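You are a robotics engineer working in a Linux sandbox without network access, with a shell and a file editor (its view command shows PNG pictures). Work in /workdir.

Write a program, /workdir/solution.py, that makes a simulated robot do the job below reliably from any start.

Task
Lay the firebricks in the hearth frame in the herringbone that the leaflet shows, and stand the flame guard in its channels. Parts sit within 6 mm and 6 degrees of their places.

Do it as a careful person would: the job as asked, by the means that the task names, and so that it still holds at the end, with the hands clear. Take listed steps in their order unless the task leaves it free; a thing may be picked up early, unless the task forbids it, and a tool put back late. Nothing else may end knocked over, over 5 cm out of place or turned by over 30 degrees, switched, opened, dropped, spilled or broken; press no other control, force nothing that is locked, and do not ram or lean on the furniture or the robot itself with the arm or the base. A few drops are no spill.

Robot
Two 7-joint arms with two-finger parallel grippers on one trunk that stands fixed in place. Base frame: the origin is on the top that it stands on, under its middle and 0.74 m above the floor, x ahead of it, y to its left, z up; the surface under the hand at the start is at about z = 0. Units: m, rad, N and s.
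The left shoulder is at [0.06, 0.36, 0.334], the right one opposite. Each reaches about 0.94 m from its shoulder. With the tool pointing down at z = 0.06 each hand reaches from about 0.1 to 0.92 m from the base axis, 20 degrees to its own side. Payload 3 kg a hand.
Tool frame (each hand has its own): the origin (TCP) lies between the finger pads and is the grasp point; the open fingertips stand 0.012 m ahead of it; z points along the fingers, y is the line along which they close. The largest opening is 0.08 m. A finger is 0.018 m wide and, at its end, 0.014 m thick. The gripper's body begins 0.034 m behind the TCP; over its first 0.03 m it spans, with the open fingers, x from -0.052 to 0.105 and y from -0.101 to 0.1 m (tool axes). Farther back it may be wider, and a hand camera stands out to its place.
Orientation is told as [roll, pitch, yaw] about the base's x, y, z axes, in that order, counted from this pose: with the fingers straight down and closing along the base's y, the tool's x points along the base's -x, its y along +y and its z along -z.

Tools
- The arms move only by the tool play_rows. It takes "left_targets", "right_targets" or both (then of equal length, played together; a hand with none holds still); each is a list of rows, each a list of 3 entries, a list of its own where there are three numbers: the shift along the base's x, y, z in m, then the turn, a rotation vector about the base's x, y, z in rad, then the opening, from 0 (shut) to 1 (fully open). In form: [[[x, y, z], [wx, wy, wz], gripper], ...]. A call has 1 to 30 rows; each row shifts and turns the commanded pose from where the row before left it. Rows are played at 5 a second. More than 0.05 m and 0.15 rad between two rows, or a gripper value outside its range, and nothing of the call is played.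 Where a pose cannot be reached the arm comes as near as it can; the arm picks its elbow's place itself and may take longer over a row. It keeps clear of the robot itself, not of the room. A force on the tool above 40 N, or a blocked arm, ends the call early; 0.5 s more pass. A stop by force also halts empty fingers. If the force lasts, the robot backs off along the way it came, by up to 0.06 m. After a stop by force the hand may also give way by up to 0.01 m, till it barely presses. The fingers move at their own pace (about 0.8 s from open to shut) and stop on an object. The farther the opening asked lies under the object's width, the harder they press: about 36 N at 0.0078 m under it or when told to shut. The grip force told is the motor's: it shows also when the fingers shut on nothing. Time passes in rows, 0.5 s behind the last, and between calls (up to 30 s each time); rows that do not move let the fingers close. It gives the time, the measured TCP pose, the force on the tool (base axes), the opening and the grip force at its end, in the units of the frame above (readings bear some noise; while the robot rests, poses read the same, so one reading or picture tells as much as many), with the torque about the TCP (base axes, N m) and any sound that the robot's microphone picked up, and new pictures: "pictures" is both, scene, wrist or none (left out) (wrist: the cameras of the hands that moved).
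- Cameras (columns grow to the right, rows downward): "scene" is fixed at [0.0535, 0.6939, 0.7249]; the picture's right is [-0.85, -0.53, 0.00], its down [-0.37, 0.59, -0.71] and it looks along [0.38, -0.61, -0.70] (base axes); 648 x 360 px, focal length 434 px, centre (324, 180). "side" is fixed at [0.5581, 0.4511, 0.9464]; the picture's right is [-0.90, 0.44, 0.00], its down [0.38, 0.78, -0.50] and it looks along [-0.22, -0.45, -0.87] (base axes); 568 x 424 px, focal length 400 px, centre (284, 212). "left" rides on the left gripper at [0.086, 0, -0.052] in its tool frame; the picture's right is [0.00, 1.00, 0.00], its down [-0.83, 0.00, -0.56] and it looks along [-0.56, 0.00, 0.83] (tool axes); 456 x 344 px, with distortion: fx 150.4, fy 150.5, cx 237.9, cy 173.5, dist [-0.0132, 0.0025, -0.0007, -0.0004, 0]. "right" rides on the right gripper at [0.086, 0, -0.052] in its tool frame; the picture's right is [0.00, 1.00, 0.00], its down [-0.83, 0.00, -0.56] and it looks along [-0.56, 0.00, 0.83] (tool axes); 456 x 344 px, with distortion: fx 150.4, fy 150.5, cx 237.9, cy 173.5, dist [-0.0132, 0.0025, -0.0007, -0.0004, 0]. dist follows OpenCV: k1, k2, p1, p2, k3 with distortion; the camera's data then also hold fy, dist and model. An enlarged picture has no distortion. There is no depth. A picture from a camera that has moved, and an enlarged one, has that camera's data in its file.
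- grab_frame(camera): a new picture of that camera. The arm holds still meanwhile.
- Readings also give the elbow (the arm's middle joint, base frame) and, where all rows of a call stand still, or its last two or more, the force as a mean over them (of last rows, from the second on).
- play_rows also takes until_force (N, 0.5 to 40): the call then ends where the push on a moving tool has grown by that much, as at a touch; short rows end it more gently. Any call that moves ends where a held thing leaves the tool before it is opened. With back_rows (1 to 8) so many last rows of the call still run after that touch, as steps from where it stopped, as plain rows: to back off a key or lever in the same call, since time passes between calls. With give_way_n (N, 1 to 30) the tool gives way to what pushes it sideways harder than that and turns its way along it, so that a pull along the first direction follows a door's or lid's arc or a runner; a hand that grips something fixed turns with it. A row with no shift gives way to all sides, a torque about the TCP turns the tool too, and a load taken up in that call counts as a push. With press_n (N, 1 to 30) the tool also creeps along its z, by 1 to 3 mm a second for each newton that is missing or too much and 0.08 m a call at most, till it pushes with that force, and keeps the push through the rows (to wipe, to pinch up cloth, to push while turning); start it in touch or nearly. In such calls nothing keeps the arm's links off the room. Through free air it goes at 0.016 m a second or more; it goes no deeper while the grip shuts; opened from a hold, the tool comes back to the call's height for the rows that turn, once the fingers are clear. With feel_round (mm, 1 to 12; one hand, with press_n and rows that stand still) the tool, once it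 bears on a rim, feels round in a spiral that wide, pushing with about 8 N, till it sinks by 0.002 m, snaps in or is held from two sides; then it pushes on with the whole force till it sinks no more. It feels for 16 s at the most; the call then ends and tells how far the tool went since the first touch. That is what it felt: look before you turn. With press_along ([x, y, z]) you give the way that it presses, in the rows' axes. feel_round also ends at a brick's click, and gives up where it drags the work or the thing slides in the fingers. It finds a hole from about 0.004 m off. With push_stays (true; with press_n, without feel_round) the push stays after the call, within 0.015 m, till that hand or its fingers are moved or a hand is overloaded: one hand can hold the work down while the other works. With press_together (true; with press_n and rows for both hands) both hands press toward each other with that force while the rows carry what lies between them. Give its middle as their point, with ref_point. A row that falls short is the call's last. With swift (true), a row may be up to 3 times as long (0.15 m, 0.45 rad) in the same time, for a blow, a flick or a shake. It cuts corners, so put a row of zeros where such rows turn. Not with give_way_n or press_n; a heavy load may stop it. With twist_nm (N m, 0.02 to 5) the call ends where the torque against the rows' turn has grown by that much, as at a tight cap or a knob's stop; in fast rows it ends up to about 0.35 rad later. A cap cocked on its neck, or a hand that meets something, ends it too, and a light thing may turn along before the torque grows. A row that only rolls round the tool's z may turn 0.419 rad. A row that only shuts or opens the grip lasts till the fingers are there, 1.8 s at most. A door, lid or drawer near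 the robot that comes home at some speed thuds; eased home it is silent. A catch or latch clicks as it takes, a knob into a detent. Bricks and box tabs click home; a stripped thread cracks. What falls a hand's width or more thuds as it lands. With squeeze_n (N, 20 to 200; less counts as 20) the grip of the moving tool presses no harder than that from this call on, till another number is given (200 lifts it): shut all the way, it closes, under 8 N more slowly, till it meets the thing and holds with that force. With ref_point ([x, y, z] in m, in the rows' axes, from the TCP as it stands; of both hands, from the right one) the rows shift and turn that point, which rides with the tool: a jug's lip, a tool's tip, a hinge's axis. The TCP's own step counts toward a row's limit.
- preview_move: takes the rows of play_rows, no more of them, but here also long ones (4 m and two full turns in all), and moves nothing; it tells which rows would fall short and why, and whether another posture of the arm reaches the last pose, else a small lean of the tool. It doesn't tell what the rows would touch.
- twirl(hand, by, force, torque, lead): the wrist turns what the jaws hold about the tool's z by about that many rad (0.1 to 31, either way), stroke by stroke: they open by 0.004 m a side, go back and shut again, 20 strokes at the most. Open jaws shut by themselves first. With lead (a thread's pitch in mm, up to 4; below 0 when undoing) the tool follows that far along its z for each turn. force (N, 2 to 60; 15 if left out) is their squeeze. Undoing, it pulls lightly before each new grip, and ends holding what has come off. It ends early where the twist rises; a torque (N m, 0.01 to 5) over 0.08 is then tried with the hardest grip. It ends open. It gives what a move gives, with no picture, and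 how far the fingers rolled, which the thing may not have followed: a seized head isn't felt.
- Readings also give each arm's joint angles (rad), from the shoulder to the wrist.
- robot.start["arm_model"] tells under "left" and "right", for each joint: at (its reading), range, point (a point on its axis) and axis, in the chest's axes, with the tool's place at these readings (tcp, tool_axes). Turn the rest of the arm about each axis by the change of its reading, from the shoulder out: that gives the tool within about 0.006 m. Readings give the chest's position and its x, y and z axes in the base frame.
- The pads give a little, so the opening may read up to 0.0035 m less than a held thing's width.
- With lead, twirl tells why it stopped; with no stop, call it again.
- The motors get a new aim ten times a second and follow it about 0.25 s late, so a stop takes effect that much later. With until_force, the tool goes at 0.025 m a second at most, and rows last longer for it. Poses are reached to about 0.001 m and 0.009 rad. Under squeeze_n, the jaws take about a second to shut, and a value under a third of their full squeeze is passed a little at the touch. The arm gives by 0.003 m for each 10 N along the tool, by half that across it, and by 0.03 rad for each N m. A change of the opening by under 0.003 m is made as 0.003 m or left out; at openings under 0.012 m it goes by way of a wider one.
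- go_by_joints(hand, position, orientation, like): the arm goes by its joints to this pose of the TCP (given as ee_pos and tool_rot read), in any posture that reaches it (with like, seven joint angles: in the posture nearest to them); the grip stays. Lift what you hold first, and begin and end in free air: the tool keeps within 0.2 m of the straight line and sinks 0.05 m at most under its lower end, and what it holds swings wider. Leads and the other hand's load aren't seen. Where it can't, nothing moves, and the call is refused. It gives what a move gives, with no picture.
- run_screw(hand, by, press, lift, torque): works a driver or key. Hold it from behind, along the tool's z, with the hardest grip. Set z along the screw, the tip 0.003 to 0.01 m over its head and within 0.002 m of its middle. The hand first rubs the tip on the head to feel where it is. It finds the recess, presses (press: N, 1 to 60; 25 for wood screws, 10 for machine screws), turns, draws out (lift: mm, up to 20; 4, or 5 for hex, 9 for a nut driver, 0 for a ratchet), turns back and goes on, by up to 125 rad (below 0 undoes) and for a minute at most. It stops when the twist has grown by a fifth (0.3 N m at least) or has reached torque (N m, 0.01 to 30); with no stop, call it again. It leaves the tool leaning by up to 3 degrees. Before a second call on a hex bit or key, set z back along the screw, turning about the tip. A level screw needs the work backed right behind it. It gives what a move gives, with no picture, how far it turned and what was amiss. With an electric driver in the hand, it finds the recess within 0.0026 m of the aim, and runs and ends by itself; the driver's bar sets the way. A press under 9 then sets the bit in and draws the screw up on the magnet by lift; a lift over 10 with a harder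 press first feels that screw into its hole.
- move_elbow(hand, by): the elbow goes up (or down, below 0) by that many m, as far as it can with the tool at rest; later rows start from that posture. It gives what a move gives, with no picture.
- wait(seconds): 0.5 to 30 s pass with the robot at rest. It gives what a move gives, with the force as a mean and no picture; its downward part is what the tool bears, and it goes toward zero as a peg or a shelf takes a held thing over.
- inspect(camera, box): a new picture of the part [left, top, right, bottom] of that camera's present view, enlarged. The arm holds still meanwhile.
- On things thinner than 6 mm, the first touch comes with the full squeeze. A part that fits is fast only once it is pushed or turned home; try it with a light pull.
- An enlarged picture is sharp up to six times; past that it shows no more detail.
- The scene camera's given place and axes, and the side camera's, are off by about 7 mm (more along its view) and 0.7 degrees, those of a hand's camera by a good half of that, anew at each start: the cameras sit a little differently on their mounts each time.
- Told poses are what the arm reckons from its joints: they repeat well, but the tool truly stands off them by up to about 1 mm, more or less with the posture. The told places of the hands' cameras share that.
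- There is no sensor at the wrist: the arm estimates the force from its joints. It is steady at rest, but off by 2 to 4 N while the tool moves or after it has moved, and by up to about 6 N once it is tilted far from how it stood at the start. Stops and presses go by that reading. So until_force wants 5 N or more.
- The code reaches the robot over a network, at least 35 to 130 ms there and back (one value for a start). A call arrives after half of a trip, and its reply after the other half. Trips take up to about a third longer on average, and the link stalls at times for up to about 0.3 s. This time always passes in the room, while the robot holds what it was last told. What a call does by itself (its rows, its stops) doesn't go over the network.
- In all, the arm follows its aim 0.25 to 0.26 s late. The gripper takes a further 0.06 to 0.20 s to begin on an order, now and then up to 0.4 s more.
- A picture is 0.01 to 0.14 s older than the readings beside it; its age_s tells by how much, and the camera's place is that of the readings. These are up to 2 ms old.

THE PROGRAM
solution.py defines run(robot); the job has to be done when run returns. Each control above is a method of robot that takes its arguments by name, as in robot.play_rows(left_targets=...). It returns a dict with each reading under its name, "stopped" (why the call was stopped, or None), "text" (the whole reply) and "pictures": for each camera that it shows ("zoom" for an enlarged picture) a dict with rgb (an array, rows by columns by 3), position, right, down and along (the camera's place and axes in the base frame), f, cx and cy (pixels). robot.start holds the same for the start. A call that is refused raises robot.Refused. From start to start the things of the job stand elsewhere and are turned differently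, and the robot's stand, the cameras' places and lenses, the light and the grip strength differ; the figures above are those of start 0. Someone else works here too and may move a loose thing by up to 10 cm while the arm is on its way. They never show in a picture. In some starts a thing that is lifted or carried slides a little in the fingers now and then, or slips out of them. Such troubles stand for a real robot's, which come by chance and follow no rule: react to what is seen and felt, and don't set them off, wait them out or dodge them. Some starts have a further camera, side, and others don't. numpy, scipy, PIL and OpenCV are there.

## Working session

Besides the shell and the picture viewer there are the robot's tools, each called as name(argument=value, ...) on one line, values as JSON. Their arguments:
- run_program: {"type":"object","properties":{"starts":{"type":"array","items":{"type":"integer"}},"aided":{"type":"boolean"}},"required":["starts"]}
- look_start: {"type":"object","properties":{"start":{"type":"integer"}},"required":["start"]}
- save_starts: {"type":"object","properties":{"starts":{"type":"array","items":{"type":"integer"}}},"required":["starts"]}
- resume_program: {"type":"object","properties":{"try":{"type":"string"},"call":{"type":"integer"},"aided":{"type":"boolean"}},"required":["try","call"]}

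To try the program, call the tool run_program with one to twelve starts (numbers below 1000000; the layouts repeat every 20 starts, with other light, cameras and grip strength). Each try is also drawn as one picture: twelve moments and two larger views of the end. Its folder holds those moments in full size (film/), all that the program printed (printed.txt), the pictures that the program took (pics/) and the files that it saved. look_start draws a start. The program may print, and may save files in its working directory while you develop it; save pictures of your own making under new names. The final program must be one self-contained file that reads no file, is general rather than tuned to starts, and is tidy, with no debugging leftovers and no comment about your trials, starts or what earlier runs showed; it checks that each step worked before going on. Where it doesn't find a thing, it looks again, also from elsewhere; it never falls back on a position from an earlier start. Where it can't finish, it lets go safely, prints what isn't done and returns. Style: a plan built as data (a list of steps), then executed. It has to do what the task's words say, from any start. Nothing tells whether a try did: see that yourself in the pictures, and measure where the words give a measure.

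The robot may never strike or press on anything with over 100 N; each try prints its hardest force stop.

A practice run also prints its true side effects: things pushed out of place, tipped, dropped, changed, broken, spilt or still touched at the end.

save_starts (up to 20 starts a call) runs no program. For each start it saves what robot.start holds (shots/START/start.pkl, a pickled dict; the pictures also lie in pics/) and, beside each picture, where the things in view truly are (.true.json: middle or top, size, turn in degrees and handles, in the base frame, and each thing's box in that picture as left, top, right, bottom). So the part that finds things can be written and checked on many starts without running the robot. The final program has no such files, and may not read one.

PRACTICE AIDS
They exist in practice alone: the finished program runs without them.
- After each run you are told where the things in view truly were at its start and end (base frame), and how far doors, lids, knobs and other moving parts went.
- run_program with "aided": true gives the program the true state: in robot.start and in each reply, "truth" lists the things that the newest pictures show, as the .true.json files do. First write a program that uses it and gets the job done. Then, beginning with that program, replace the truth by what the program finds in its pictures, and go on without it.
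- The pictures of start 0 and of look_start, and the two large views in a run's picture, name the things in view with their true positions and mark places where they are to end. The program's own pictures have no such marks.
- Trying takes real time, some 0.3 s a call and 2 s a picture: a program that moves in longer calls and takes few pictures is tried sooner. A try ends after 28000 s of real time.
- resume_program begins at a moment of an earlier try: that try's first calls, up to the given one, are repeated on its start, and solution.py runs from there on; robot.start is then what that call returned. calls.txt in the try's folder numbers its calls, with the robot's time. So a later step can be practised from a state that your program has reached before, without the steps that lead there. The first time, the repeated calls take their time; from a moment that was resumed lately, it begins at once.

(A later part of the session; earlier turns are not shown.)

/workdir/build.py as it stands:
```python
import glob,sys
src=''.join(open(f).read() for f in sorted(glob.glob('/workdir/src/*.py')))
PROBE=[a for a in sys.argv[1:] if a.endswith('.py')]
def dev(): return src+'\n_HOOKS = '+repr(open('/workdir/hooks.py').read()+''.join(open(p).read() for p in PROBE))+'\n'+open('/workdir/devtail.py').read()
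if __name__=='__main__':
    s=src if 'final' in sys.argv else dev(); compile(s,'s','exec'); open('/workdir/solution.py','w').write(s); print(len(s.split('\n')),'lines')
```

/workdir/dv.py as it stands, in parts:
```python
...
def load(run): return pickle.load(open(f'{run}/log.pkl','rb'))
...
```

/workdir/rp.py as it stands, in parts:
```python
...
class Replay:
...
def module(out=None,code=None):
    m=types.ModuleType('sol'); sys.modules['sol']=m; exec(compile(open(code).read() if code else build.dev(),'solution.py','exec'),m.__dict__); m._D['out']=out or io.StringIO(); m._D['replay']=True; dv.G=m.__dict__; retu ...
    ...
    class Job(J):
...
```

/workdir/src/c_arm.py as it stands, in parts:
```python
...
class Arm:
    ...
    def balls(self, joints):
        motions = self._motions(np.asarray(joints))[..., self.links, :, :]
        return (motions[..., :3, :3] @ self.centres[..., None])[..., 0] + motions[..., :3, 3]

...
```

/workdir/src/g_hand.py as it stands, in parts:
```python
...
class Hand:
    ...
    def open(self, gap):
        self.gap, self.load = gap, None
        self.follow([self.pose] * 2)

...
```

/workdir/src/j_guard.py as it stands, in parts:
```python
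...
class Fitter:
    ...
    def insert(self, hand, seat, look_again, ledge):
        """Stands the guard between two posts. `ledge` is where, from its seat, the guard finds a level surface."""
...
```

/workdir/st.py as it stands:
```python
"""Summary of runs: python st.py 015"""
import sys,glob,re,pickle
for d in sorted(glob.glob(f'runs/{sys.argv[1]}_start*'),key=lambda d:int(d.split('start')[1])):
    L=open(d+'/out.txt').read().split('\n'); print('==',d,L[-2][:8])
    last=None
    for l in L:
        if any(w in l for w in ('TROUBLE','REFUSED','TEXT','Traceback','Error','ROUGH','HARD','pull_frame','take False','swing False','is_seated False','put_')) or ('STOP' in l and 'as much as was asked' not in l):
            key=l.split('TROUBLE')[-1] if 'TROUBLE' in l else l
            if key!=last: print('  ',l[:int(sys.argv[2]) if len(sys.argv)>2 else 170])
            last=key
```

run_program(starts=[20,21,29,34,35,36,38,39], aided=true)

```text
start 20: the program ran to its end; ended at 744 s after 581 calls; force stops 0; side effects: none; picture: runs/019_start20/film.png
truly, at the start (base frame, m): hearth frame middle [0.294, -0.054, 0.015], turned -101.0 degrees; long firebrick middle [0.346, -0.499, 0.018], turned 86.0 degrees; square firebrick middle [0.442, -0.397, 0.019], turned 72.0 degrees; long firebrick middle [0.33, -0.293, 0.019], turned -93.0 degrees; square firebrick middle [0.447, -0.284, 0.019], turned -30.0 degrees; long firebrick middle [0.226, -0.442, 0.019], turned 28.0 degrees; long firebrick middle [0.225, -0.29, 0.019], turned -18.0 degrees; long firebrick middle [0.32, 0.371, 0.019], turned 82.0 degrees; long firebrick middle [0.497, 0.264, 0.019], turned -173.0 degrees; long firebrick middle [0.232, 0.217, 0.019], turned -93.0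 degrees; square firebrick middle [0.368, 0.25, 0.019], turned -135.0 degrees; square firebrick middle [0.437, 0.373, 0.019], turned -152.0 degrees; long firebrick middle [0.236, 0.32, 0.019], turned -91.0 degrees; flame guard middle [0.491, -0.368, 0.038], turned -93.0 degrees; parts board middle [0.356, -0.36, 0.017], turned -93.0 degrees; firebrick hearth leaflet middle [0.646, -0.067, 0.133], turned -91.0 degrees
truly, at the end (base frame, m): hearth frame middle [0.294, -0.054, 0.015], turned -101.0 degrees; long firebrick middle [0.343, -0.012, 0.015], turned 169.0 degrees; square firebrick middle [0.377, 0.032, 0.015], turned 79.0 degrees; long firebrick middle [0.226, -0.092, 0.015], turned -11.0 degrees; square firebrick middle [0.211, -0.037, 0.015], turned -101.0 degrees; long firebrick middle [0.304, -0.08, 0.015], turned 79.0 degrees; long firebrick middle [0.266, -0.15, 0.015], turned -11.0 degrees; long firebrick middle [0.303, 0.046, 0.015], turned -11.0 degrees; long firebrick middle [0.225, 0.036, 0.015], turned 79.0 degrees; long firebrick middle [0.265, -0.023, 0.015], turned -101.0 degrees; square firebrick middle [0.359, -0.066, 0.015], turned -101.0 degrees; square firebrick middle [0.193, -0.137, 0.015], turned -11.0 degrees; long firebrick middle [0.344, -0.14, 0.015], turned 79.0 degrees; flame guard middle [0.397, -0.074, 0.034], turned -101.0 degrees; parts board middle [0.355, -0.36, 0.017], turned -93.0 degrees
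lay brick 12: the right hand has lost what it held
The hearth is finished.

start 21: the program ran to its end; ended at 775 s after 607 calls; force stops 0; side effects: none; picture: runs/019_start21/film.png
truly, at the start (base frame, m): hearth frame middle [0.388, -0.033, 0.015], turned 87.0 degrees; long firebrick middle [0.387, -0.5, 0.018], turned 13.0 degrees; square firebrick middle [0.403, -0.403, 0.019], turned 35.0 degrees; long firebrick middle [0.339, -0.273, 0.019], turned -177.0 degrees; square firebrick middle [0.442, -0.317, 0.019], turned -36.0 degrees; long firebrick middle [0.203, -0.462, 0.018], turned -48.0 degrees; long firebrick middle [0.207, -0.272, 0.018], turned 40.0 degrees; long firebrick middle [0.469, 0.278, 0.019], turned -92.0 degrees; long firebrick middle [0.319, 0.349, 0.019], turned -99.0 degrees; long firebrick middle [0.218, 0.194, 0.019], turned -67.0 degrees; square firebrick middle [0.321, 0.204, 0.019], turned -158.0 degrees; square firebrick middle [0.452, 0.398, 0.018], turned -155.0 degrees; long firebrick middle [0.235, 0.362, 0.019], turned -99.0 degrees; flame guard middle [0.51, -0.365, 0.038], turned -90.0 degrees; firebrick hearth leaflet middle [0.647, -0.048, 0.133], turned -90.0 degrees; parts board middle [0.375, -0.365, 0.017], turned -90.0 degrees
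truly, at the end (base frame, m): hearth frame middle [0.388, -0.033, 0.015], turned 87.0 degrees; long firebrick middle [0.393, -0.134, 0.015], turned 177.0 degrees; square firebrick middle [0.322, -0.028, 0.015], turned 86.0 degrees; long firebrick middle [0.45, 0.013, 0.015], turned 177.0 degrees; square firebrick middle [0.472, -0.038, 0.015], turned -3.0 degrees; long firebrick middle [0.372, -0.007, 0.015], turned -93.0 degrees; long firebrick middle [0.344, -0.081, 0.015], turned -3.0 degrees; long firebrick middle [0.469, -0.112, 0.015], turned -93.0 degrees; long firebrick middle [0.42, -0.06, 0.015], turned -93.0 degrees; long firebrick middle [0.404, 0.067, 0.015], turned 177.0 degrees; square firebrick middle [0.479, 0.063, 0.015], turned 177.0 degrees; square firebrick middle [0.317, -0.13, 0.015], turned 87.0 degrees; long firebrick middle [0.326, 0.047, 0.015], turned -93.0 degrees; flame guard middle [0.282, -0.027, 0.034], turned -93.0 degrees; parts board middle [0.374, -0.365, 0.017], turned -90.0 degrees
lay brick 11: the brick is not where it was
The hearth is finished.

start 29: the program ran to its end; ended at 746 s after 585 calls; force stops 0; side effects: none; picture: runs/019_start29/film.png
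truly, at the start (base frame, m): hearth frame middle [0.349, 0.064, 0.015], turned -17.0 degrees; long firebrick middle [0.232, -0.391, 0.019], turned -14.0 degrees; square firebrick middle [0.434, -0.351, 0.019], turned 9.0 degrees; long firebrick middle [0.368, -0.225, 0.019], turned 34.0 degrees; square firebrick middle [0.342, -0.352, 0.019], turned -58.0 degrees; long firebrick middle [0.223, -0.308, 0.019], turned 0.0 degrees; long firebrick middle [0.203, -0.16, 0.018], turned -5.0 degrees; long firebrick middle [0.345, 0.299, 0.019], turned -90.0 degrees; long firebrick middle [0.345, 0.431, 0.019], turned -90.0 degrees; long firebrick middle [0.207, 0.282, 0.018], turned -126.0 degrees; square firebrick middle [0.21, 0.402, 0.018], turned -40.0 degrees; square firebrick middle [0.529, 0.399, 0.019], turned 156.0 degrees; long firebrick middle [0.434, 0.506, 0.018], turned -113.0 degrees; flame guard middle [0.51, -0.265, 0.038], turned -90.0 degrees; firebrick hearth leaflet middle [0.641, 0.05, 0.133], turned -90.0 degrees; parts board middle [0.375, 0.365, 0.004], turned -90.0 degrees
truly, at the end (base frame, m): hearth frame middle [0.349, 0.064, 0.015], turned -17.0 degrees; long firebrick middle [0.378, 0.071, 0.015], turned -17.0 degrees; square firebrick middle [0.419, -0.046, 0.015], turned -17.0 degrees; long firebrick middle [0.252, 0.005, 0.015], turned -17.0 degrees; square firebrick middle [0.368, 0.127, 0.015], turned -17.0 degrees; long firebrick middle [0.249, 0.083, 0.015], turned -106.0 degrees; long firebrick middle [0.314, 0.039, 0.015], turned 163.0 degrees; long firebrick middle [0.442, 0.026, 0.015], turned -107.0 degrees; long firebrick middle [0.313, 0.118, 0.015], turned -107.0 degrees; long firebrick middle [0.439, 0.106, 0.015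], turned -17.0 degrees; square firebrick middle [0.271, 0.155, 0.015], turned -107.0 degrees; square firebrick middle [0.324, -0.017, 0.015], turned -107.0 degrees; long firebrick middle [0.38, -0.007, 0.015], turned 73.0 degrees; flame guard middle [0.38, 0.165, 0.034], turned -17.0 degrees; parts board middle [0.375, 0.365, 0.004], turned -90.0 degrees
The hearth is finished.

start 34: the program ran to its end; ended at 751 s after 615 calls; force stops 0; side effects: none; picture: runs/019_start34/film.png
truly, at the start (base frame, m): hearth frame middle [0.396, -0.047, 0.015], turned 178.0 degrees; long firebrick middle [0.345, -0.431, 0.019], turned -90.0 degrees; square firebrick middle [0.436, -0.362, 0.019], turned 105.0 degrees; long firebrick middle [0.345, -0.299, 0.019], turned -90.0 degrees; square firebrick middle [0.444, -0.485, 0.019], turned -174.0 degrees; long firebrick middle [0.207, -0.498, 0.017], turned -62.0 degrees; long firebrick middle [0.209, -0.254, 0.018], turned 89.0 degrees; long firebrick middle [0.338, 0.185, 0.019], turned 116.0 degrees; long firebrick middle [0.312, 0.377, 0.019], turned -6.0 degrees; long firebrick middle [0.211, 0.148, 0.019], turned -81.0 degrees; square firebrick middle [0.49, 0.4, 0.015], turned -146.0 degrees; square firebrick middle [0.502, 0.284, 0.019], turned -60.0 degrees; long firebrick middle [0.212, 0.286, 0.019], turned -150.0 degrees; flame guard middle [0.51, -0.365, 0.038], turned -90.0 degrees; firebrick hearth leaflet middle [0.641, -0.05, 0.133], turned -90.0 degrees; parts board middle [0.375, -0.365, 0.017], turned -90.0 degrees
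truly, at the end (base frame, m): hearth frame middle [0.337, -0.073, 0.015], turned 178.0 degrees; long firebrick middle [0.437, -0.067, 0.015], turned -92.0 degrees; square firebrick middle [0.334, -0.14, 0.015], turned 88.0 degrees; long firebrick middle [0.416, 0.009, 0.015], turned -2.0 degrees; square firebrick middle [0.436, -0.142, 0.015], turned -92.0 degrees; long firebrick middle [0.259, -0.138, 0.015], turned -2.0 degrees; long firebrick middle [0.312, -0.088, 0.015], turned 179.0 degrees; long firebrick middle [0.289, -0.013, 0.015], turned 87.0 degrees; long firebrick middle [0.363, -0.039, 0.015], turned -2.0 degrees; long firebrick middle [0.237, -0.062, 0.015], turned -92.0 degrees; square firebrick middle [0.239, 0.011, 0.015], turned 88.0 degrees; square firebrick middle [0.34, 0.012, 0.015], turned -92.0 degrees; long firebrick middle [0.386, -0.116, 0.015], turned 88.0 degrees; flame guard middle [0.334, -0.179, 0.034], turned -2.0 degrees; parts board middle [0.375, -0.365, 0.017], turned -90.0 degrees
make room for the hand: the fingers have not closed on the frame's rim
The hearth is finished.

start 35: the program ran to its end; ended at 641 s after 524 calls; force stops 0; side effects: none; picture: runs/019_start35/film.png
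truly, at the start (base frame, m): hearth frame middle [0.291, -0.054, 0.015], turned -92.0 degrees; long firebrick middle [0.329, -0.44, 0.019], turned -94.0 degrees; square firebrick middle [0.443, -0.41, 0.019], turned 144.0 degrees; long firebrick middle [0.338, -0.308, 0.019], turned -94.0 degrees; square firebrick middle [0.411, -0.319, 0.019], turned -142.0 degrees; long firebrick middle [0.262, -0.474, 0.019], turned -92.0 degrees; long firebrick middle [0.254, -0.303, 0.019], turned -94.0 degrees; long firebrick middle [0.313, 0.208, 0.019], turned -56.0 degrees; long firebrick middle [0.33, 0.34, 0.019], turned -87.0 degrees; long firebrick middle [0.227, 0.321, 0.019], turned -177.0 degrees; square firebrick middle [0.484, 0.376, 0.019], turned 150.0 degrees; square firebrick middle [0.399, 0.347, 0.019], turned 63.0 degrees; long firebrick middle [0.531, 0.272, 0.018], turned 162.0 degrees; flame guard middle [0.499, -0.385, 0.038], turned -94.0 degrees; firebrick hearth leaflet middle [0.641, -0.05, 0.133], turned -90.0 degrees; parts board middle [0.364, -0.376, 0.017], turned -94.0 degrees
truly, at the end (base frame, m): hearth frame middle [0.291, -0.054, 0.015], turned -92.0 degrees; long firebrick middle [0.305, -0.08, 0.015], turned -91.0 degrees; square firebrick middle [0.358, 0.044, 0.015], turned 178.0 degrees; long firebrick middle [0.229, -0.102, 0.015], turned 178.0 degrees; square firebrick middle [0.204, -0.152, 0.015], turned -2.0 degrees; long firebrick middle [0.354, -0.13, 0.015], turned -92.0 degrees; long firebrick middle [0.257, -0.028, 0.015], turned -91.0 degrees; long firebrick middle [0.278, -0.153, 0.015], turned -2.0 degrees; long firebrick middle [0.283, 0.047, 0.015], turned 178.0 degrees; long firebrick middle [0.333, -0.005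, 0.015], turned 178.0 degrees; square firebrick middle [0.206, -0.051, 0.015], turned -2.0 degrees; square firebrick middle [0.356, -0.055, 0.015], turned -1.0 degrees; long firebrick middle [0.208, 0.024, 0.015], turned 89.0 degrees; flame guard middle [0.396, -0.057, 0.034], turned 89.0 degrees; parts board middle [0.364, -0.376, 0.017], turned -94.0 degrees
lay brick 1: the left hand has lost what it held
The hearth is finished.

start 36: the program ran to its end; ended at 643 s after 515 calls; force stops 0; side effects: none; picture: runs/019_start36/film.png
truly, at the start (base frame, m): hearth frame middle [0.359, -0.039, 0.015], turned 170.0 degrees; long firebrick middle [0.345, -0.494, 0.019], turned -100.0 degrees; square firebrick middle [0.4, -0.379, 0.019], turned 179.0 degrees; long firebrick middle [0.335, -0.3, 0.019], turned -90.0 degrees; square firebrick middle [0.419, -0.284, 0.019], turned -178.0 degrees; long firebrick middle [0.251, -0.459, 0.019], turned 107.0 degrees; long firebrick middle [0.222, -0.293, 0.019], turned -109.0 degrees; long firebrick middle [0.322, 0.212, 0.019], turned -93.0 degrees; long firebrick middle [0.471, 0.369, 0.019], turned -151.0 degrees; long firebrick middle [0.207, 0.19, 0.019], turned -104.0 degrees; square firebrick middle [0.408, 0.223, 0.019], turned -93.0 degrees; square firebrick middle [0.486, 0.268, 0.019], turned 27.0 degrees; long firebrick middle [0.21, 0.31, 0.019], turned -126.0 degrees; flame guard middle [0.5, -0.365, 0.038], turned -90.0 degrees; firebrick hearth leaflet middle [0.639, -0.064, 0.133], turned -90.0 degrees; parts board middle [0.365, -0.366, 0.017], turned -90.0 degrees
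truly, at the end (base frame, m): hearth frame middle [0.359, -0.038, 0.015], turned 169.0 degrees; long firebrick middle [0.459, -0.048, 0.015], turned -100.0 degrees; square firebrick middle [0.445, -0.122, 0.015], turned 80.0 degrees; long firebrick middle [0.321, 0.03, 0.015], turned 80.0 degrees; square firebrick middle [0.346, -0.102, 0.015], turned -100.0 degrees; long firebrick middle [0.272, -0.089, 0.015], turned 169.0 degrees; long firebrick middle [0.4, -0.087, 0.015], turned -100.0 degrees; long firebrick middle [0.262, -0.011, 0.015], turned -100.0 degrees; long firebrick middle [0.448, 0.03, 0.015], turned 170.0 degrees; long firebrick middle [0.39, -0.01, 0.015], turned 170.0 degrees; square firebrick middle [0.375, 0.044, 0.015], turned -10.0 degrees; square firebrick middle [0.275, 0.062, 0.015], turned 80.0 degrees; long firebrick middle [0.33, -0.049, 0.015], turned -10.0 degrees; flame guard middle [0.341, -0.142, 0.034], turned -11.0 degrees; parts board middle [0.365, -0.366, 0.017], turned -90.0 degrees
The hearth is finished.

start 38: the program ran to its end; ended at 893 s after 713 calls; force stops 0; side effects: none; picture: runs/019_start38/film.png
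truly, at the start (base frame, m): hearth frame middle [0.385, -0.105, 0.015], turned -83.0 degrees; long firebrick middle [0.366, -0.489, 0.019], turned -88.0 degrees; square firebrick middle [0.231, -0.513, 0.019], turned -125.0 degrees; long firebrick middle [0.377, -0.332, 0.019], turned 157.0 degrees; square firebrick middle [0.434, -0.539, 0.017], turned -81.0 degrees; long firebrick middle [0.232, -0.429, 0.019], turned 0.0 degrees; long firebrick middle [0.225, -0.326, 0.019], turned -25.0 degrees; long firebrick middle [0.345, 0.149, 0.019], turned -90.0 degrees; long firebrick middle [0.394, 0.323, 0.019], turned 169.0 degrees; long firebrick middle [0.205, 0.163, 0.018], turned 4.0 degrees; square firebrick middle [0.252, 0.35, 0.018], turned -92.0 degrees; square firebrick middle [0.242, 0.271, 0.019], turned 154.0 degrees; long firebrick middle [0.503, 0.226, 0.019], turned -101.0 degrees; flame guard middle [0.485, -0.401, 0.038], turned -91.0 degrees; parts board middle [0.35, -0.398, 0.017], turned -91.0 degrees; firebrick hearth leaflet middle [0.651, -0.12, 0.133], turned -90.0 degrees
truly, at the end (base frame, m): hearth frame middle [0.385, -0.105, 0.015], turned -83.0 degrees; long firebrick middle [0.347, -0.084, 0.015], turned -83.0 degrees; square firebrick middle [0.45, -0.095, 0.015], turned -82.0 degrees; long firebrick middle [0.361, -0.007, 0.015], turned -172.0 degrees; square firebrick middle [0.313, -0.215, 0.015], turned -83.0 degrees; long firebrick middle [0.46, -0.17, 0.015], turned 97.0 degrees; long firebrick middle [0.403, -0.127, 0.015], turned 98.0 degrees; long firebrick middle [0.332, -0.162, 0.015], turned -172.0 degrees; long firebrick middle [0.387, -0.206, 0.015], turned -173.0 degrees; long firebrick middle [0.419, -0.049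, 0.015], turned 7.0 degrees; square firebrick middle [0.437, 0.003, 0.015], turned 97.0 degrees; square firebrick middle [0.301, -0.116, 0.015], turned 97.0 degrees; long firebrick middle [0.291, -0.041, 0.015], turned -83.0 degrees; flame guard middle [0.489, -0.091, 0.034], turned -83.0 degrees
stand the guard: the guard does not stand in its channels
find the parts: the flame guard is not to be seen
find the parts: the flame guard is not to be seen
find the parts: the flame guard is not to be seen
find the parts: the flame guard is not to be seen
find the parts: the flame guard is not to be seen
find the parts: the flame guard is not to be seen
Not done: find the parts, make room for the hand, lay brick 1, stand the guard, check the hearth

start 39: the program ran to its end; ended at 617 s after 513 calls; force stops 0; side effects: none; picture: runs/019_start39/film.png
truly, at the start (base frame, m): hearth frame middle [0.353, 0.001, 0.015], turned -17.0 degrees; long firebrick middle [0.312, -0.363, 0.019], turned -90.0 degrees; square firebrick middle [0.385, -0.328, 0.019], turned 17.0 degrees; long firebrick middle [0.311, -0.231, 0.019], turned -90.0 degrees; square firebrick middle [0.396, -0.246, 0.019], turned -90.0 degrees; long firebrick middle [0.403, -0.434, 0.018], turned -86.0 degrees; long firebrick middle [0.241, -0.215, 0.019], turned 82.0 degrees; long firebrick middle [0.33, 0.233, 0.019], turned 83.0 degrees; long firebrick middle [0.543, 0.317, 0.018], turned -117.0 degrees; long firebrick middle [0.334, 0.385, 0.019], turned 105.0 degrees; square firebrick middle [0.43, 0.265, 0.019], turned -90.0 degrees; square firebrick middle [0.445, 0.383, 0.019], turned -106.0 degrees; long firebrick middle [0.211, 0.338, 0.019], turned 13.0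 degrees; flame guard middle [0.477, -0.296, 0.038], turned -90.0 degrees; firebrick hearth leaflet middle [0.641, -0.052, 0.133], turned -87.0 degrees; parts board middle [0.375, 0.315, 0.004], turned -90.0 degrees
truly, at the end (base frame, m): hearth frame middle [0.353, 0.001, 0.015], turned -17.0 degrees; long firebrick middle [0.384, -0.069, 0.015], turned 73.0 degrees; square firebrick middle [0.276, 0.094, 0.015], turned 74.0 degrees; long firebrick middle [0.446, -0.037, 0.015], turned -107.0 degrees; square firebrick middle [0.371, 0.066, 0.015], turned -107.0 degrees; long firebrick middle [0.381, 0.01, 0.015], turned -17.0 degrees; long firebrick middle [0.32, -0.024, 0.015], turned 163.0 degrees; long firebrick middle [0.255, 0.022, 0.015], turned 73.0 degrees; long firebrick middle [0.257, -0.057, 0.015], turned 163.0 degrees; long firebrick middle [0.317, 0.056, 0.015], turned 73.0 degrees; square firebrick middle [0.329, -0.08, 0.015], turned -107.0 degrees; square firebrick middle [0.424, -0.109, 0.015], turned 163.0 degrees; long firebrick middle [0.443, 0.043, 0.015], turned 163.0 degrees; flame guard middle [0.384, 0.102, 0.034], turned -17.0 degrees; parts board middle [0.375, 0.315, 0.004], turned -90.0 degrees
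lay brick 9: the right hand was stopped in row 7 (right hand): the arm was blocked (forearm on something outside); the commanded pose is now the measured one
The hearth is finished.
```

```bash
cd /workdir && python sc.py 019; python st.py 019 150 | grep -v "swing False"; echo; grep -A12 "^\[[0-9]*\] take right 0.00\|^\[[0-9]*\] take left 0.00" runs/019_start38/out.txt | cut -c1-200
```

```text
019_start20 OK  cells 20 max 1.8mm 0deg z0 guard [1.1 0.  0. ] calls 581 t 744 The hearth is finished.
019_start21 OK  cells 20 max 2.0mm 1deg z0 guard [0.5 0.  0. ] calls 607 t 775 The hearth is finished.
019_start29 OK  cells 20 max 2.4mm 1deg z0 guard [0.4 0.  0. ] calls 585 t 746 The hearth is finished.
019_start34 OK  cells 20 max 3.6mm 1deg z0 guard [0.7 0.  0. ] calls 615 t 751 The hearth is finished.
019_start35 OK  cells 20 max 2.6mm 1deg z0 guard [1.2 1.  0. ] calls 524 t 641 The hearth is finished.
019_start36 OK  cells 20 max 2.4mm 1deg z0 guard [2.2 0.  0. ] calls 515 t 643 The hearth is finished.
019_start38 OK  cells 20 max 2.9mm 1deg z0 guard [1.6 0.  0. ] calls 713 t 893 Not done: find the parts, make room for 
019_start39 OK  cells 20 max 2.3mm 1deg z0 guard [0.4 0.  0. ] calls 513 t 617 The hearth is finished.
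== runs/019_start20 [581] sw
   [365] choose ROUGH right cost 2.38 room 5.8 brick (234.0,319.6,18.5 y89.2 t0.4) tool (-29.5,-0.7,9.5 y-168.5 t17.2) aside 0.0 7s
   [388] put_aside (341.7,-352.6,87.5 y-78.3 t17.4) 13s
   [464] STOP play_rows stopped in row 6 (right hand): the held thing left the tool; the commanded pose is now the measured one
   [464] bring TROUBLE the right hand has lost what it held
== runs/019_start21 [607] sw
   [302] choose ROUGH right cost 1.10 room 2.3 brick (202.4,-462.4,17.0 y-48.3 t7.2) tool (6.3,0.0,8.2 y180.0 t31.5) aside 0.0 23s
   [323] put_aside (339.8,-309.7,66.9 y90.1 t31.5) 9s
   [407] choose ROUGH left cost 2.99 room 2.6 brick (234.8,362.3,19.1 y81.1 t1.2) tool (21.4,-1.7,6.4 y168.5 t45.8) aside 0.0 8s
   [426] put_aside (371.4,288.9,66.8 y-101.7 t46.0) 6s
   [459] take TROUBLE the brick is not where it was
== runs/019_start29 [585] sw
   [326] REFUSED go_by_joints it found no way there; nothing moved
   [376] choose ROUGH right cost 3.49 room 5.6 brick (206.6,282.1,18.2 y53.4 t8.7) tool (16.1,-1.7,9.5 y151.4 t17.2) aside 0.0 6s
   [395] put_aside (373.3,-250.1,68.2 y-118.7 t17.5) 10s
   [449] choose ROUGH right cost 1.60 room 6.6 brick (210.3,402.2,19.3 y139.1 t13.0) tool (-3.5,-0.7,9.5 y-168.5 t17.2) aside 0.0 7s
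   [476] put_aside (370.6,-269.3,67.8 y-78.5 t17.4) 12s
== runs/019_start34 [615] sw
   [61] pull_frame 0.025
   [66] pull_frame TROUBLE the fingers have not closed on the frame's rim
   [122] let_in TROUBLE the left hand was stopped in row 7 (left hand): the force on the tool changed by as much as was asked; the commanded pose now lie
   [137] let_in TROUBLE the left hand was stopped in row 6 (left hand): the force on the tool changed by as much as was asked; the commanded pose now lie
   [457] choose ROUGH right cost 3.99 room 2.4 brick (208.7,-499.2,17.1 y-60.9 t15.4) tool (-7.5,3.0,8.2 y-151.4 t31.5) aside 0.0 3s
   [472] put_aside (373.7,-356.5,68.2 y118.7 t31.5) 7s
== runs/019_start35 [524] sw
   [83] STOP play_rows stopped in row 2 (left hand): the held thing left the tool; the commanded pose is now the measured one
   [83] let_in TROUBLE the left hand has lost what it held
== runs/019_start36 [515] sw
   [302] choose ROUGH right cost 2.85 room 5.8 brick (210.1,308.8,20.5 y53.9 t0.2) tool (5.9,-2.2,8.2 y159.9 t31.5) aside 0.0 30s
   [321] put_aside (281.9,-313.7,66.6 y-110.1 t31.7) 11s
== runs/019_start38 [713] sw
   [403] choose ROUGH right cost 0.60 room 6.4 brick (252.4,350.9,19.0 y178.6 t18.2) tool (-3.5,0.0,9.5 y180.0 t17.2) aside 0.0 2s
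   [427] put_aside (369.8,-424.4,75.5 y90.4 t17.3) 14s
   [557] find_parts TROUBLE the flame guard is not to be seen
   [638] is_seated False off(0.8,-0.4,4.4 y-0.8 t3.9) 2(290.9,-41.8,18.8 y-83.0 t4.0) m0.99/179 err[-0.1 -0.8  3.8] -0.0/4.0 0s
   [647] find_parts TROUBLE the flame guard is not to be seen
== runs/019_start39 [513] sw
   [301] STOP play_rows stopped in row 7 (right hand): the arm was blocked (forearm on something outside); the commanded pose is now the measured one
   [301] take TROUBLE the right hand was stopped in row 7 (right hand): the arm was blocked (forearm on something outside); the commanded pose is now the

[500] take right 0.0029 (485.0,-400.3,89.2 y-90.8 t0.3) m0.99/342 err[ 0.   0.7 -0.8] 0.2/0.3 q[-0.2  0.1  0.1  2.6 -0.   0.4  1.5] 18s
[504] follow_hearth (374.3,-105.6,-0.4 y-82.1 t0.2) m0.00/0 err[-1.8  0.7 -0.3] 0.9/0.2 0s
[509] STOP play_rows stopped in row 14 (right hand): the force on the tool changed by as much as was asked; the commanded pose now lies on the row's line, as far along as the tool got
[509] touch True short [ 0.1  0.4 13.7] F[-1.0, 0.4, -3.7] (448.6,-94.8,55.5 y-82.0 t0.2) m0.99/342 err[-0.4  0.2 -0.5] 0.0/0.2 4s
[510] square (-0.0,-0.0,18.7 y180.0 t0.0) (448.1,-95.6,83.4 y-82.1 t0.5) m0.99/342 err[ 0.1  0.4 -0.6] -0.1/0.5 10s
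[516] STOP play_rows stopped in row 20 (right hand): the force on the tool changed by as much as was asked; the commanded pose now lies on the row's line, as far along as the tool got
[516] touch True short [0.3 3.5 0.9] F[0.0, 1.7, -4.8] (489.3,-92.7,58.3 y-82.3 t3.2) m0.99/342 err[0.3 0.3 0.3] -0.3/0.2 6s
[521] touch False short [0.9 0.  1.8] F[2.1, 1.2, -0.8] (489.1,-90.6,34.7 y-82.4 t0.3) m0.99/342 err[ 0.1  0.4 -0.3] 0.6/0.3 5s
[521] let_in (1.0,0.8,0.8 y-0.3 t0.2) (489.1,-90.6,34.7 y-82.4 t0.3) m0.99/342 err[ 0.1  0.4 -0.3] 0.6/0.3 24s
[528] guard_stands False off (0.6,0.6,0.2 y-0.1 t0.2) (488.9,-90.2,34.1 y-82.2 t0.1) m0.78/274 err[-0.1  0.8  0.1] 0.8/0.1 5s
[532] find_frame (374.5,-105.3,3.2 y-82.5 t0.0) m0.09/11 err[-1.6  0.8  3.2] 0.5/0.0 3s
[548] follow_hearth (375.9,-105.1,-0.1 y-82.3 t0.1) m0.77/60 err[-0.2  1.1 -0.1] 0.7/0.1 1s
[548] is_seated True off(-1.2,-1.3,-0.0 y0.2 t0.0) 2(290.1,-39.8,14.8 y-82.1 t0.1) m0.99/209 err[-0.9  1.2 -0.2] 0.9/0.1 0s
```

```bash
cd /workdir && grep -n "^\[29[0-9]\]\|^\[30[0-9]\]" runs/019_start39/out.txt | cut -c1-200; grep "find_parts\|calibrate" runs/019_start39/out.txt | cut -c1-220 | head -3;  python - <<'E'
import pickle,numpy as np
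np.set_printoptions(precision=3,suppress=True,linewidth=200)
s,l=pickle.load(open('runs/019_start39/log.pkl','rb'))
for k in range(292,304):
    c=l[k]
    if isinstance(c[2],str) or c[0] in('inspect','preview_move'): print(k,c[0]); continue
    r=c[2]; print(k,c[0],list(c[1])[:2],r['clock'],r['right_ee_pos'],r['right_tool_rot'],'elbow',r['right_elbow'],'q',r['right_joint angles'],r['right_wrist_force'],r['stopped'])
E
sed -n 39,160p src/c_arm.py
```

```text
102:[290] let_in drop 9.5 miss [-0.1 -0.3 -0.3] [1.5 0.1 0.7] F[1.0, -0.3, -1.2] 8s
103:[294] follow_hearth (351.2,-7.6,-1.0 y-16.6 t0.2) m1.00/87 err[ 0.8  0.  -1. ] 0.4/0.2 0s
104:[294] is_seated True off(0.8,0.4,0.0 y-0.0 t0.0) 2(317.3,55.4,14.2 y73.4 t0.2) m0.98/240 err[ 0.3 -0.6 -0.8] 0.4/0.2 0s
105:[294] lay ==== the long brick at column 3, row 3
106:[294] choose right cost 0.27 room 9.4 brick (402.3,-433.7,18.4 y93.8 t7.8) tool (0.0,0.0,15.0 y180.0 t0.0) aside 0 0s
107:[301] STOP play_rows stopped in row 7 (right hand): the arm was blocked (forearm on something outside); the commanded pose is now the measured one
108:[301] take TROUBLE the right hand was stopped in row 7 (right hand): the arm was blocked (forearm on something outside); the commanded pose is now the measured one
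109:[301] lay TROUBLE the right hand was stopped in row 7 (right hand): the arm was blocked (forearm on something outside); the commanded pose is now the measured one
110:[307] swing True right -> [ 0.3 -0.1  0.4  2.3  0.3  1.3  0.5] off 0.022 5s
[22] calibrate left [-1.4 -6.3  0.7] [ 3.3 -5.4 -3.4] (350.3,-7.6,-0.4 y-16.0 t0.0) m0.99/1028 err[-0.2  0.  -0.4] 1.0/0.0 leaflet (548.6,-57.0,0.0 y2.5 t0.0) 0.00 11s
[36] calibrate right [-2.4 -2.3  6. ] [-1.5  6.1 -1.6] (350.7,-7.2,-0.4 y-16.6 t0.1) m0.98/1055 err[ 0.3  0.4 -0.4] 0.4/0.1 leaflet (546.3,-57.6,0.3 y2.8 t0.0) 0.89 12s
[61] find_parts laid 0 loose 12 wall -0.628 guard (475.6,-295.3,38.1 y90.1 t0.6) m0.96/263 err[-1.4  0.7  0.1] 0.1/0.6
292 inspect
293 inspect
294 preview_move
295 play_rows ['right_targets'] 343.9 [0.4026, -0.4369, 0.069] [-0.012, -0.14, 1.637] elbow [0.152, -0.454, 0.633] q [-1.34, 0.213, 0.976, 2.838, -0.194, 0.236, -1.819] [0.1, 0.4, 1.1] None
296 inspect
297 inspect
298 preview_move
299 play_rows ['right_targets'] 345.5 [0.4047, -0.4376, 0.0495] [-0.002, -0.145, 1.635] elbow [0.1711, -0.471, 0.62] q [-1.15, 0.284, 0.749, 2.806, -0.321, 0.201, -1.731] [-1.8, 0.3, 1.1] None
300 play_rows ['right_targets', 'until_force'] 347.5 [0.4048, -0.4362, 0.0339] [0.0, -0.148, 1.635] elbow [0.1871, -0.4801, 0.61] q [-1.03, 0.339, 0.613, 2.786, -0.394, 0.159, -1.681] [-0.1, -0.5, 0.8] stopped in row 7 (right hand): the arm was blocked (forearm on something outside); the commanded pose is now the measured one
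301 play_rows ['right_targets'] 349.1 [0.4049, -0.4365, 0.0736] [0.0, -0.148, 1.635] elbow [0.1487, -0.4511, 0.6352] q [-1.395, 0.204, 1.04, 2.829, -0.15, 0.272, -1.847] [0.6, 0.7, -0.2] None
302 preview_move
303 play_rows ['right_targets'] 350.9 [0.4047, -0.4365, 0.1036] [0.0, -0.148, 1.635] elbow [0.124, -0.4111, 0.65] q [-2.084, 0.101, 1.801, 2.841, 0.112, 0.375, -2.018] [0.4, 0.5, 0.3] None
class Arm:
    """Kinematics of one arm with a spherical shoulder, and its links as strings of balls."""

    def __init__(self, model, chest):
        self.rest = np.array(model["at"])
        self.low, self.high = np.array(model["range"]).T
        self.points = apply(chest, model["point"])
        self.axes = unit(np.array(model["axis"]) @ chest[:3, :3].T)
        tool = pose(model["tcp"])
        tool[:3, :3] = Rotation.from_matrix(np.array(model["tool_axes"]).T).as_matrix()
        self.tool = chest @ tool
        self.shoulder = self.points[0]
        self.links, self.centres, self.radii = self._balls()

    def _balls(self):
        shoulder, _, upper, elbow, wrist, _, flange = self.points
        axes, ahead = self.axes, self.tool[:3, 2]
        forearm = axes[4] * np.sign(axes[4] @ (wrist - elbow))
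        root = wrist - forearm * (forearm @ (wrist - elbow))
        side = -axes[5] * np.sign(axes[5, 1] * shoulder[1])
        head = flange + ahead * (ahead @ (wrist - flange))
        tcp, across, camera = self.tool[:3, 3], self.tool[:3, 1], self.tool[:3, 0]
        strings = [(0, shoulder - 0.30 * UP, shoulder - 0.22 * UP, 0.075, 3), (0, shoulder - 0.18 * UP, shoulder - 0.06 * UP, 0.062, 4),
                   (1, shoulder - 0.07 * axes[1], shoulder + 0.07 * axes[1], 0.062, 3),
                   (2, shoulder + 0.25 * (upper - shoulder), shoulder + 0.8 * (upper - shoulder), 0.064, 4),
                   (3, elbow - 0.072 * axes[3], elbow + 0.072 * axes[3], 0.062, 3),
                   (4, root + 0.06 * forearm, root + 0.17 * forearm, 0.062, 3),
                   (5, root + 0.22 * forearm + 0.05 * side, wrist + 0.075 * side, 0.045, 4),
                   (6, wrist, head - 0.01 * ahead, 0.058, 3), (7, head + 0.05 * ahead, head + 0.085 * ahead, 0.052, 2),
                   (8, tcp - 0.068 * ahead - 0.075 * across, tcp - 0.068 * ahead + 0.075 * across, 0.04, 5),
                   (8, tcp - 0.066 * ahead - 0.03 * camera, tcp - 0.066 * ahead + 0.09 * camera, 0.03, 4),
                   (8, tcp - 0.008 * ahead - 0.04 * across, tcp - 0.008 * ahead + 0.04 * across, 0.02, 3)]
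        balls = [(link, a + t * (b - a), radius) for link, a, b, radius, count in strings for t in np.linspace(0, 1, count)]
        return (np.array(column) for column in zip(*balls))

    def _motions(self, joints):
        """How each link has moved from the rest posture: (..., link, 4, 4)."""
        motion = np.broadcast_to(np.eye(4), joints.shape[:-1] + (4, 4))
        motions = [motion]
        for k in range(7):
            step = np.array(motions[0])
            step[..., :3, :3] = spin(self.axes[k], joints[..., k] - self.rest[k])
            step[..., :3, 3] = self.points[k] - step[..., :3, :3] @ self.points[k]
            motion = motion @ step
            motions.append(motion)
        return np.stack(motions + [motion], -3)

    def forward(self, joints):
        return self._motions(np.asarray(joints))[..., 7, :, :] @ self.tool

    def balls(self, joints):
        motions = self._motions(np.asarray(joints))[..., self.links, :, :]
        return (motions[..., :3, :3] @ self.centres[..., None])[..., 0] + motions[..., :3, 3]

    def postures(self, target, margin=0.06):
        """All sets of joint angles that reach the target, for a range of angles of the last joint."""
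        axes, shoulder, elbow, wrist, flange = self.axes, *self.points[[0, 3, 4, 6]]
        last = np.linspace(self.low[6] + margin, self.high[6] - margin, 72) - self.rest[6]
        whole = target @ inverse(self.tool)
        undo = spin(axes[6], -last)
        turn = whole[:3, :3] @ undo
        reach = apply(whole, undo @ (wrist - flange) + flange) - shoulder
        fore, back = (v - (v @ axes[3]) * axes[3] for v in (wrist - elbow, shoulder - elbow))
        cosine = (fore @ fore + back @ back - (reach ** 2).sum(-1)) / (2 * np.linalg.norm(fore) * np.linalg.norm(back))
        folded = angle_about(axes[3], fore, back)
        bend = folded - np.sign(folded) * np.arccos(np.where(np.abs(cosine) <= 1, cosine, np.nan))
        bent = spin(axes[3], bend)
        seen_from_forearm = (wrist - elbow) + (elbow - shoulder) @ bent
        seen_from_hand = (reach[:, None] @ turn)[:, 0]
        branches = []
        for wrist_sign, shoulder_sign in itertools.product((1, -1), repeat=2):
            fifth, sixth = two_turns(axes[4], axes[5], seen_from_hand, seen_from_forearm, wrist_sign)
            inner = turn @ spin(axes[5], -sixth) @ spin(axes[4], -fifth) @ bent.swapaxes(1, 2)
            first, second = two_turns(axes[0], axes[1], axes[2], inner @ axes[2], shoulder_sign)
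            third = angle_about(axes[2], axes[1], spin(axes[1], -second) @ spin(axes[0], -first) @ inner @ axes[1])
            branches.append(np.stack([first, second, third, bend, fifth, sixth, last], -1))
        middle = (self.low + self.high) / 2
        joints = middle + wrap(np.array(branches) + self.rest - middle)
        return joints[((joints >= self.low + margin - 1e-6) & (joints <= self.high - margin + 1e-6)).all(-1)]

    def track(self, joints, poses, margin=0.05):
        """The postures in which the arm would follow the poses with the least motion; None where a joint ends."""
        postures = []
        for target in poses:
            for _ in range(12):
                motions = self._motions(joints)
                tool = motions[7] @ self.tool
                miss = np.r_[target[:3, 3] - tool[:3, 3], 0.3 * turn_between(tool, target)]
                if np.linalg.norm(miss) < 0.0005:
                    break
                axes = (motions[:7, :3, :3] @ self.axes[..., None])[..., 0]
                points = (motions[:7, :3, :3] @ self.points[..., None])[..., 0] + motions[:7, :3, 3]
                effect = np.c_[np.cross(axes, tool[:3, 3] - points), 0.3 * axes].T
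                for _ in range(2):
                    step = effect.T @ np.linalg.solve(effect @ effect.T + 2e-5 * np.eye(6), miss)
                    step *= min(1.0, 0.25 / np.abs(step).max())
                    effect[:, (joints + step < self.low + margin) | (joints + step > self.high - margin)] = 0
                joints = joints + step
            else:
                return None
            postures.append(joints)
        return np.array(postures)

    def own_gap(self, joints, balls):
        """The gap between the arm's outer links and its own base and upper arm."""
        inner, outer = self.links <= 2, (self.links >= 5) & (self.links <= 7)
        gaps = (np.linalg.norm(balls[..., inner, None, :] - balls[..., None, outer, :], axis=-1)
                - self.radii[inner, None] - self.radii[outer]).min((-1, -2))
        tool = self.forward(joints)
        local = (balls[..., inner, :] - tool[..., None, :3, 3]) @ tool[..., :3, :3]
        return np.minimum(gaps, (HAND_BODY.distance_to(local) - self.radii[inner]).min(-1))

    def gap_to_balls(self, joints, balls, centres, radii):
        """The gap between this arm and the balls of the other one."""
        links = self.links <= 7
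        gaps = (np.linalg.norm(balls[..., links, None, :] - centres, axis=-1) - self.radii[links, None] - radii).min((-1, -2))
        tool = self.forward(joints)
        local = (centres - tool[..., None, :3, 3]) @ tool[..., :3, :3]
        return np.minimum(gaps, (HAND_BODY.distance_to(local) - radii).min(-1))
```

```bash
cd /workdir && cat > tmp/t56.py <<'E'
import sys; sys.path.insert(0,'.')
from rp import *
m=module(); np.set_printoptions(precision=3,suppress=True,linewidth=200)
R=Replay('runs/019_start39'); J=m.Job(R); h=J.hands[1]
for k in (295,299,300):
    q=np.array(R.log[k][2]['right_joint angles']); b=h.arm.balls(q)
    print(k,[(int(l),round(float((b[:,1]-h.arm.radii)[h.arm.links==l].min()),3)) for l in range(2,9)])
print(np.c_[b,h.arm.radii][(h.arm.links>=3)&(h.arm.links<=5)])
pics=[cv2.cvtColor(R.start['pictures'][c]['rgb'],cv2.COLOR_RGB2RGB if 0 else cv2.COLOR_RGB2BGR)[...,::-1] for c in R.start['pictures'] if c=='scene']
E
python tmp/t56.py; ls runs/019_start39/film; grep -n " 30[01] " runs/019_start39/calls.txt | head -3
```

```text
295 [(2, -0.476), (3, -0.581), (4, -0.542), (5, -0.461), (6, -0.525), (7, -0.51), (8, -0.565)]
299 [(2, -0.489), (3, -0.597), (4, -0.561), (5, -0.475), (6, -0.527), (7, -0.513), (8, -0.567)]
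300 [(2, -0.496), (3, -0.606), (4, -0.57), (5, -0.482), (6, -0.526), (7, -0.511), (8, -0.565)]
[[ 0.157 -0.544  0.596  0.062]
 [ 0.187 -0.48   0.61   0.062]
 [ 0.218 -0.417  0.623  0.062]
 [ 0.27  -0.508  0.557  0.062]
 [ 0.278 -0.501  0.503  0.062]
 [ 0.287 -0.493  0.449  0.062]
 [ 0.296 -0.437  0.408  0.045]
 [ 0.305 -0.421  0.356  0.045]
 [ 0.314 -0.405  0.303  0.045]
 [ 0.322 -0.389  0.251  0.045]]
00_0s.png
01_26s.png
02_54s.png
03_94s.png
04_120s.png
05_158s.png
06_202s.png
07_251s.png
08_317s.png
09_420s.png
10_520s.png
11_617s.png
```

View /workdir/runs/019_start39/film.png

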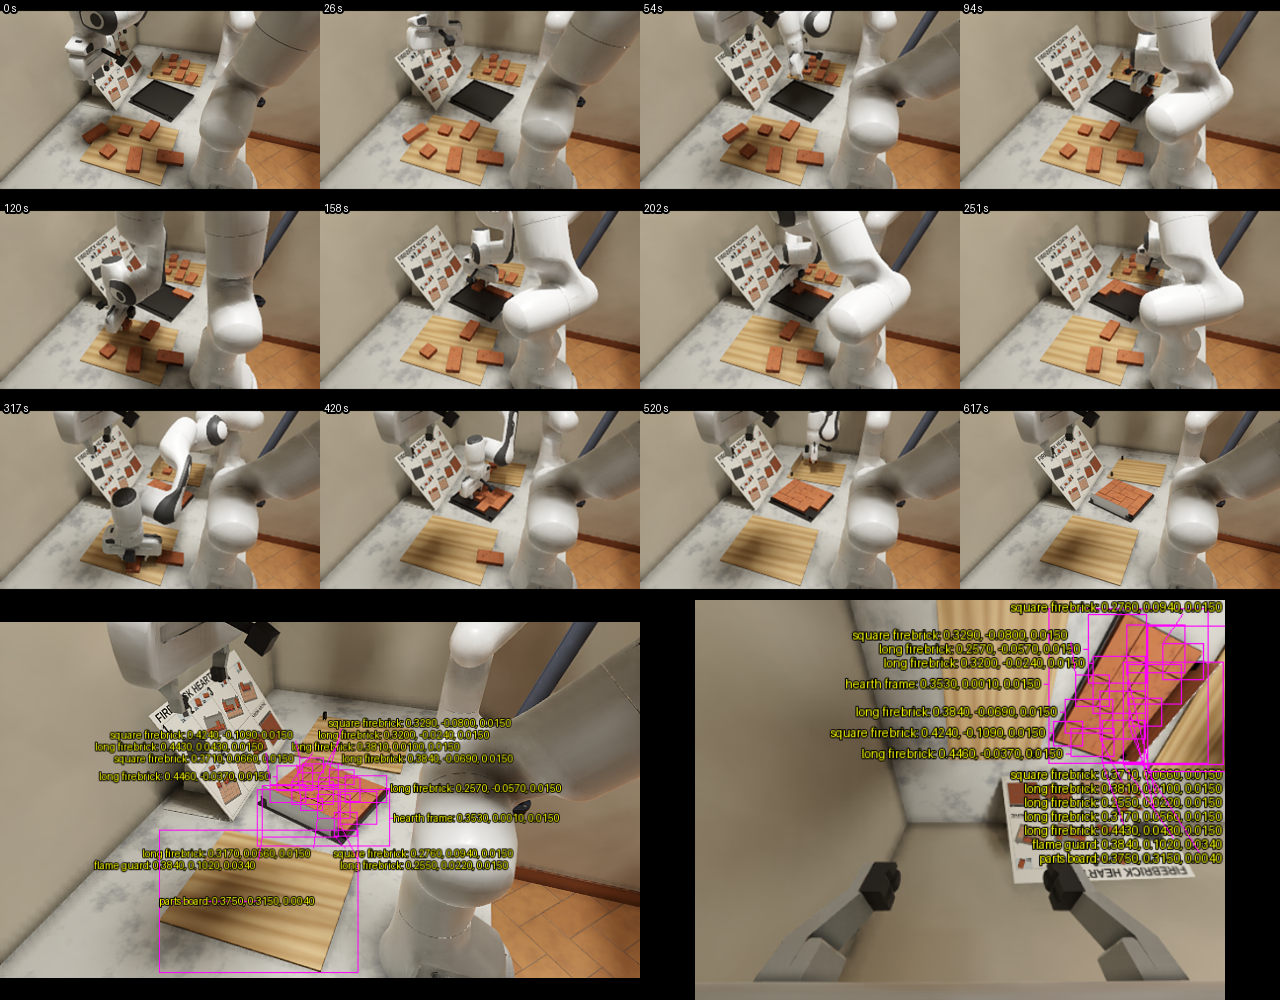

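```bash
cd /workdir && cat tmp/t46.py | head -30; grep -h "find_parts laid 0" runs/01[89]_start*/out.txt | awk '{print $8}' | tr '\n' ' '; echo; for d in runs/01[89]_start*; do echo -n "${d#runs/} "; grep "calibrate right" $d/out.txt | head -1 | sed -E 's/.*leaflet \(([^)]*)\).*/\1/' | tr '\n' ' '; grep "find_parts laid" $d/out.txt | awk '{print $8}' | tr '\n' ' '; echo; done
```

```text
"""Collect guard-search view sets from logs -> tmp/gv.pkl"""
import sys; sys.path.insert(0,'.')
from rp import *
import re
from dv import true_frame
m=module(); globals().update({k:v for k,v in m.__dict__.items() if not k.startswith('_')})
def sets(run):
    R=Replay(run); txt=open(run+'/out.txt').read()
    mo={}
    for s,a,b in re.findall(r'calibrate (\w+) \[([^\]]*)\] \[([^\]]*)\]',txt): mo[s]=Correction(pose(np.array(a.split(),float)/1000,np.array(b.split(),float)/1000))
    lf=re.findall(r'calibrate right.*leaflet \(([-\d.]+),([-\d.]+)',txt)[0]; leaf=Body(SHEET,flat_pose(float(lf[0])/1000,float(lf[1])/1000,0),'mirror')
    for k in map(int,re.findall(r'\[(\d+)\] find_parts laid',txt)):
        ks=[j for j in range(k) if R.log[j][0]=='inspect'][-12:]
        V=[view_at(m,R,j,mo[R.log[j][1]['camera']]) for j in ks]
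        T={t['name']:t for j in range(k) if not isinstance(R.log[j][2],str) for t in R.log[j][2].get('truth') or []}
        yield k,V[:4],V[8:],leaf,Body(FRAME,true_frame(T['hearth frame']),'iron'),T['flame guard']
if __name__=='__main__':
  for run in sys.argv[1:]:
    for k,right,left,leaf,frame,t in itertools.islice(sets(run),2):
        y=frame.position[1]; out=[]
        for views,area in ((right,(0.10,0.66,-0.72,y-0.1)),(left,(0.10,0.66,y+0.1,0.72))):
            hid=leaf.boxes+frame.boxes.grown(0.01)
            for g in guard_guesses(views,hid,area):
                s=g.match; h=Body(POSTS,g.pose@inverse(GUARD_IN_POSTS),'iron')
                for search in (0.008,0.003): fit_edges(views,{h:spread(0.004,0.0003,0.001,0.02),g:IN_POSTS},hid,search,h)
                e=np.linalg.norm(g.position-t['centre'])*1000
                out.append(f"{'*' if e<15 else ' '}e{e:.0f} s{s:.2f} g{g.match:.2f}/{g.seen} h{h.match:.2f}/{h.seen}")
        print(run[5:],k,' |'.join(out))
-0.694 -0.645 -0.644 -0.645 -0.696 -0.644 -0.643 -0.644 -0.645 -0.645 -0.691 -0.646 -0.644 -0.645 -0.644 -0.549 -0.645 -0.645 -0.644 -0.645 -0.696 -0.628 
018_start22 557.5,-98.3,0.1 y-0.1 t0.0 -0.694 -0.694 -0.694 -0.694 -0.694 -0.694 
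018_start23 551.5,-41.4,0.3 y-2.0 t0.0 -0.645 -0.645 -0.653 -0.645 -0.653 
018_start24 549.6,-64.2,1.1 y-0.9 t0.1 -0.644 -0.652 -0.644 -0.644 -0.652 -0.642 -0.644 -0.652 -0.642 
018_start25 545.1,-51.0,0.6 y-0.1 t0.0 -0.645 -0.645 -0.645 
018_start26 551.9,-109.7,-0.2 y1.5 t0.0 -0.696 -0.696 -0.696 -0.696 -0.696 
018_start27 544.0,-50.4,0.9 y-0.1 t0.1 -0.644 -0.644 -0.644 -0.644 -0.644 -0.646 
018_start28 545.7,-49.1,1.0 y0.4 t0.1 -0.643 -0.643 -0.643 -0.643 -0.643 -0.643 -0.643 -0.643 -0.643 -0.643 
018_start30 545.1,-49.6,1.1 y0.5 t0.1 -0.644 -0.644 -0.644 -0.644 
018_start31 545.7,-50.9,1.3 y0.0 t0.1 -0.645 -0.645 -0.645 -0.645 -0.645 -0.645 
018_start32 545.0,-99.1,0.7 y0.5 t0.1 -0.691 -0.701 -0.693 
018_start33 546.6,-52.0,0.1 y-0.3 t0.0 -0.646 -0.646 -0.646 -0.646 -0.646 -0.646 
018_start37 544.2,-50.4,1.2 y0.3 t0.1 -0.644 -0.644 
019_start20 549.0,-67.2,0.7 y-0.7 t0.0 -0.645 -0.643 -0.643 
019_start21 550.7,-48.0,1.0 y-0.5 t0.1 -0.644 -0.644 -0.644 -0.644 
019_start29 546.6,49.1,0.5 y-0.1 t0.0 -0.549 -0.547 -0.547 
019_start34 545.8,-48.8,1.1 y0.7 t0.1 -0.645 -0.645 -0.643 
019_start35 544.4,-49.7,0.9 y0.7 t0.1 -0.644 -0.644 
019_start36 545.6,-65.1,0.3 y-0.2 t0.0 -0.645 -0.653 
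019_start38 558.0,-113.6,0.0 y0.2 t0.0 -0.696 -0.694 
019_start39 546.3,-57.6,0.3 y2.8 t0.0 -0.628 -0.628 
```

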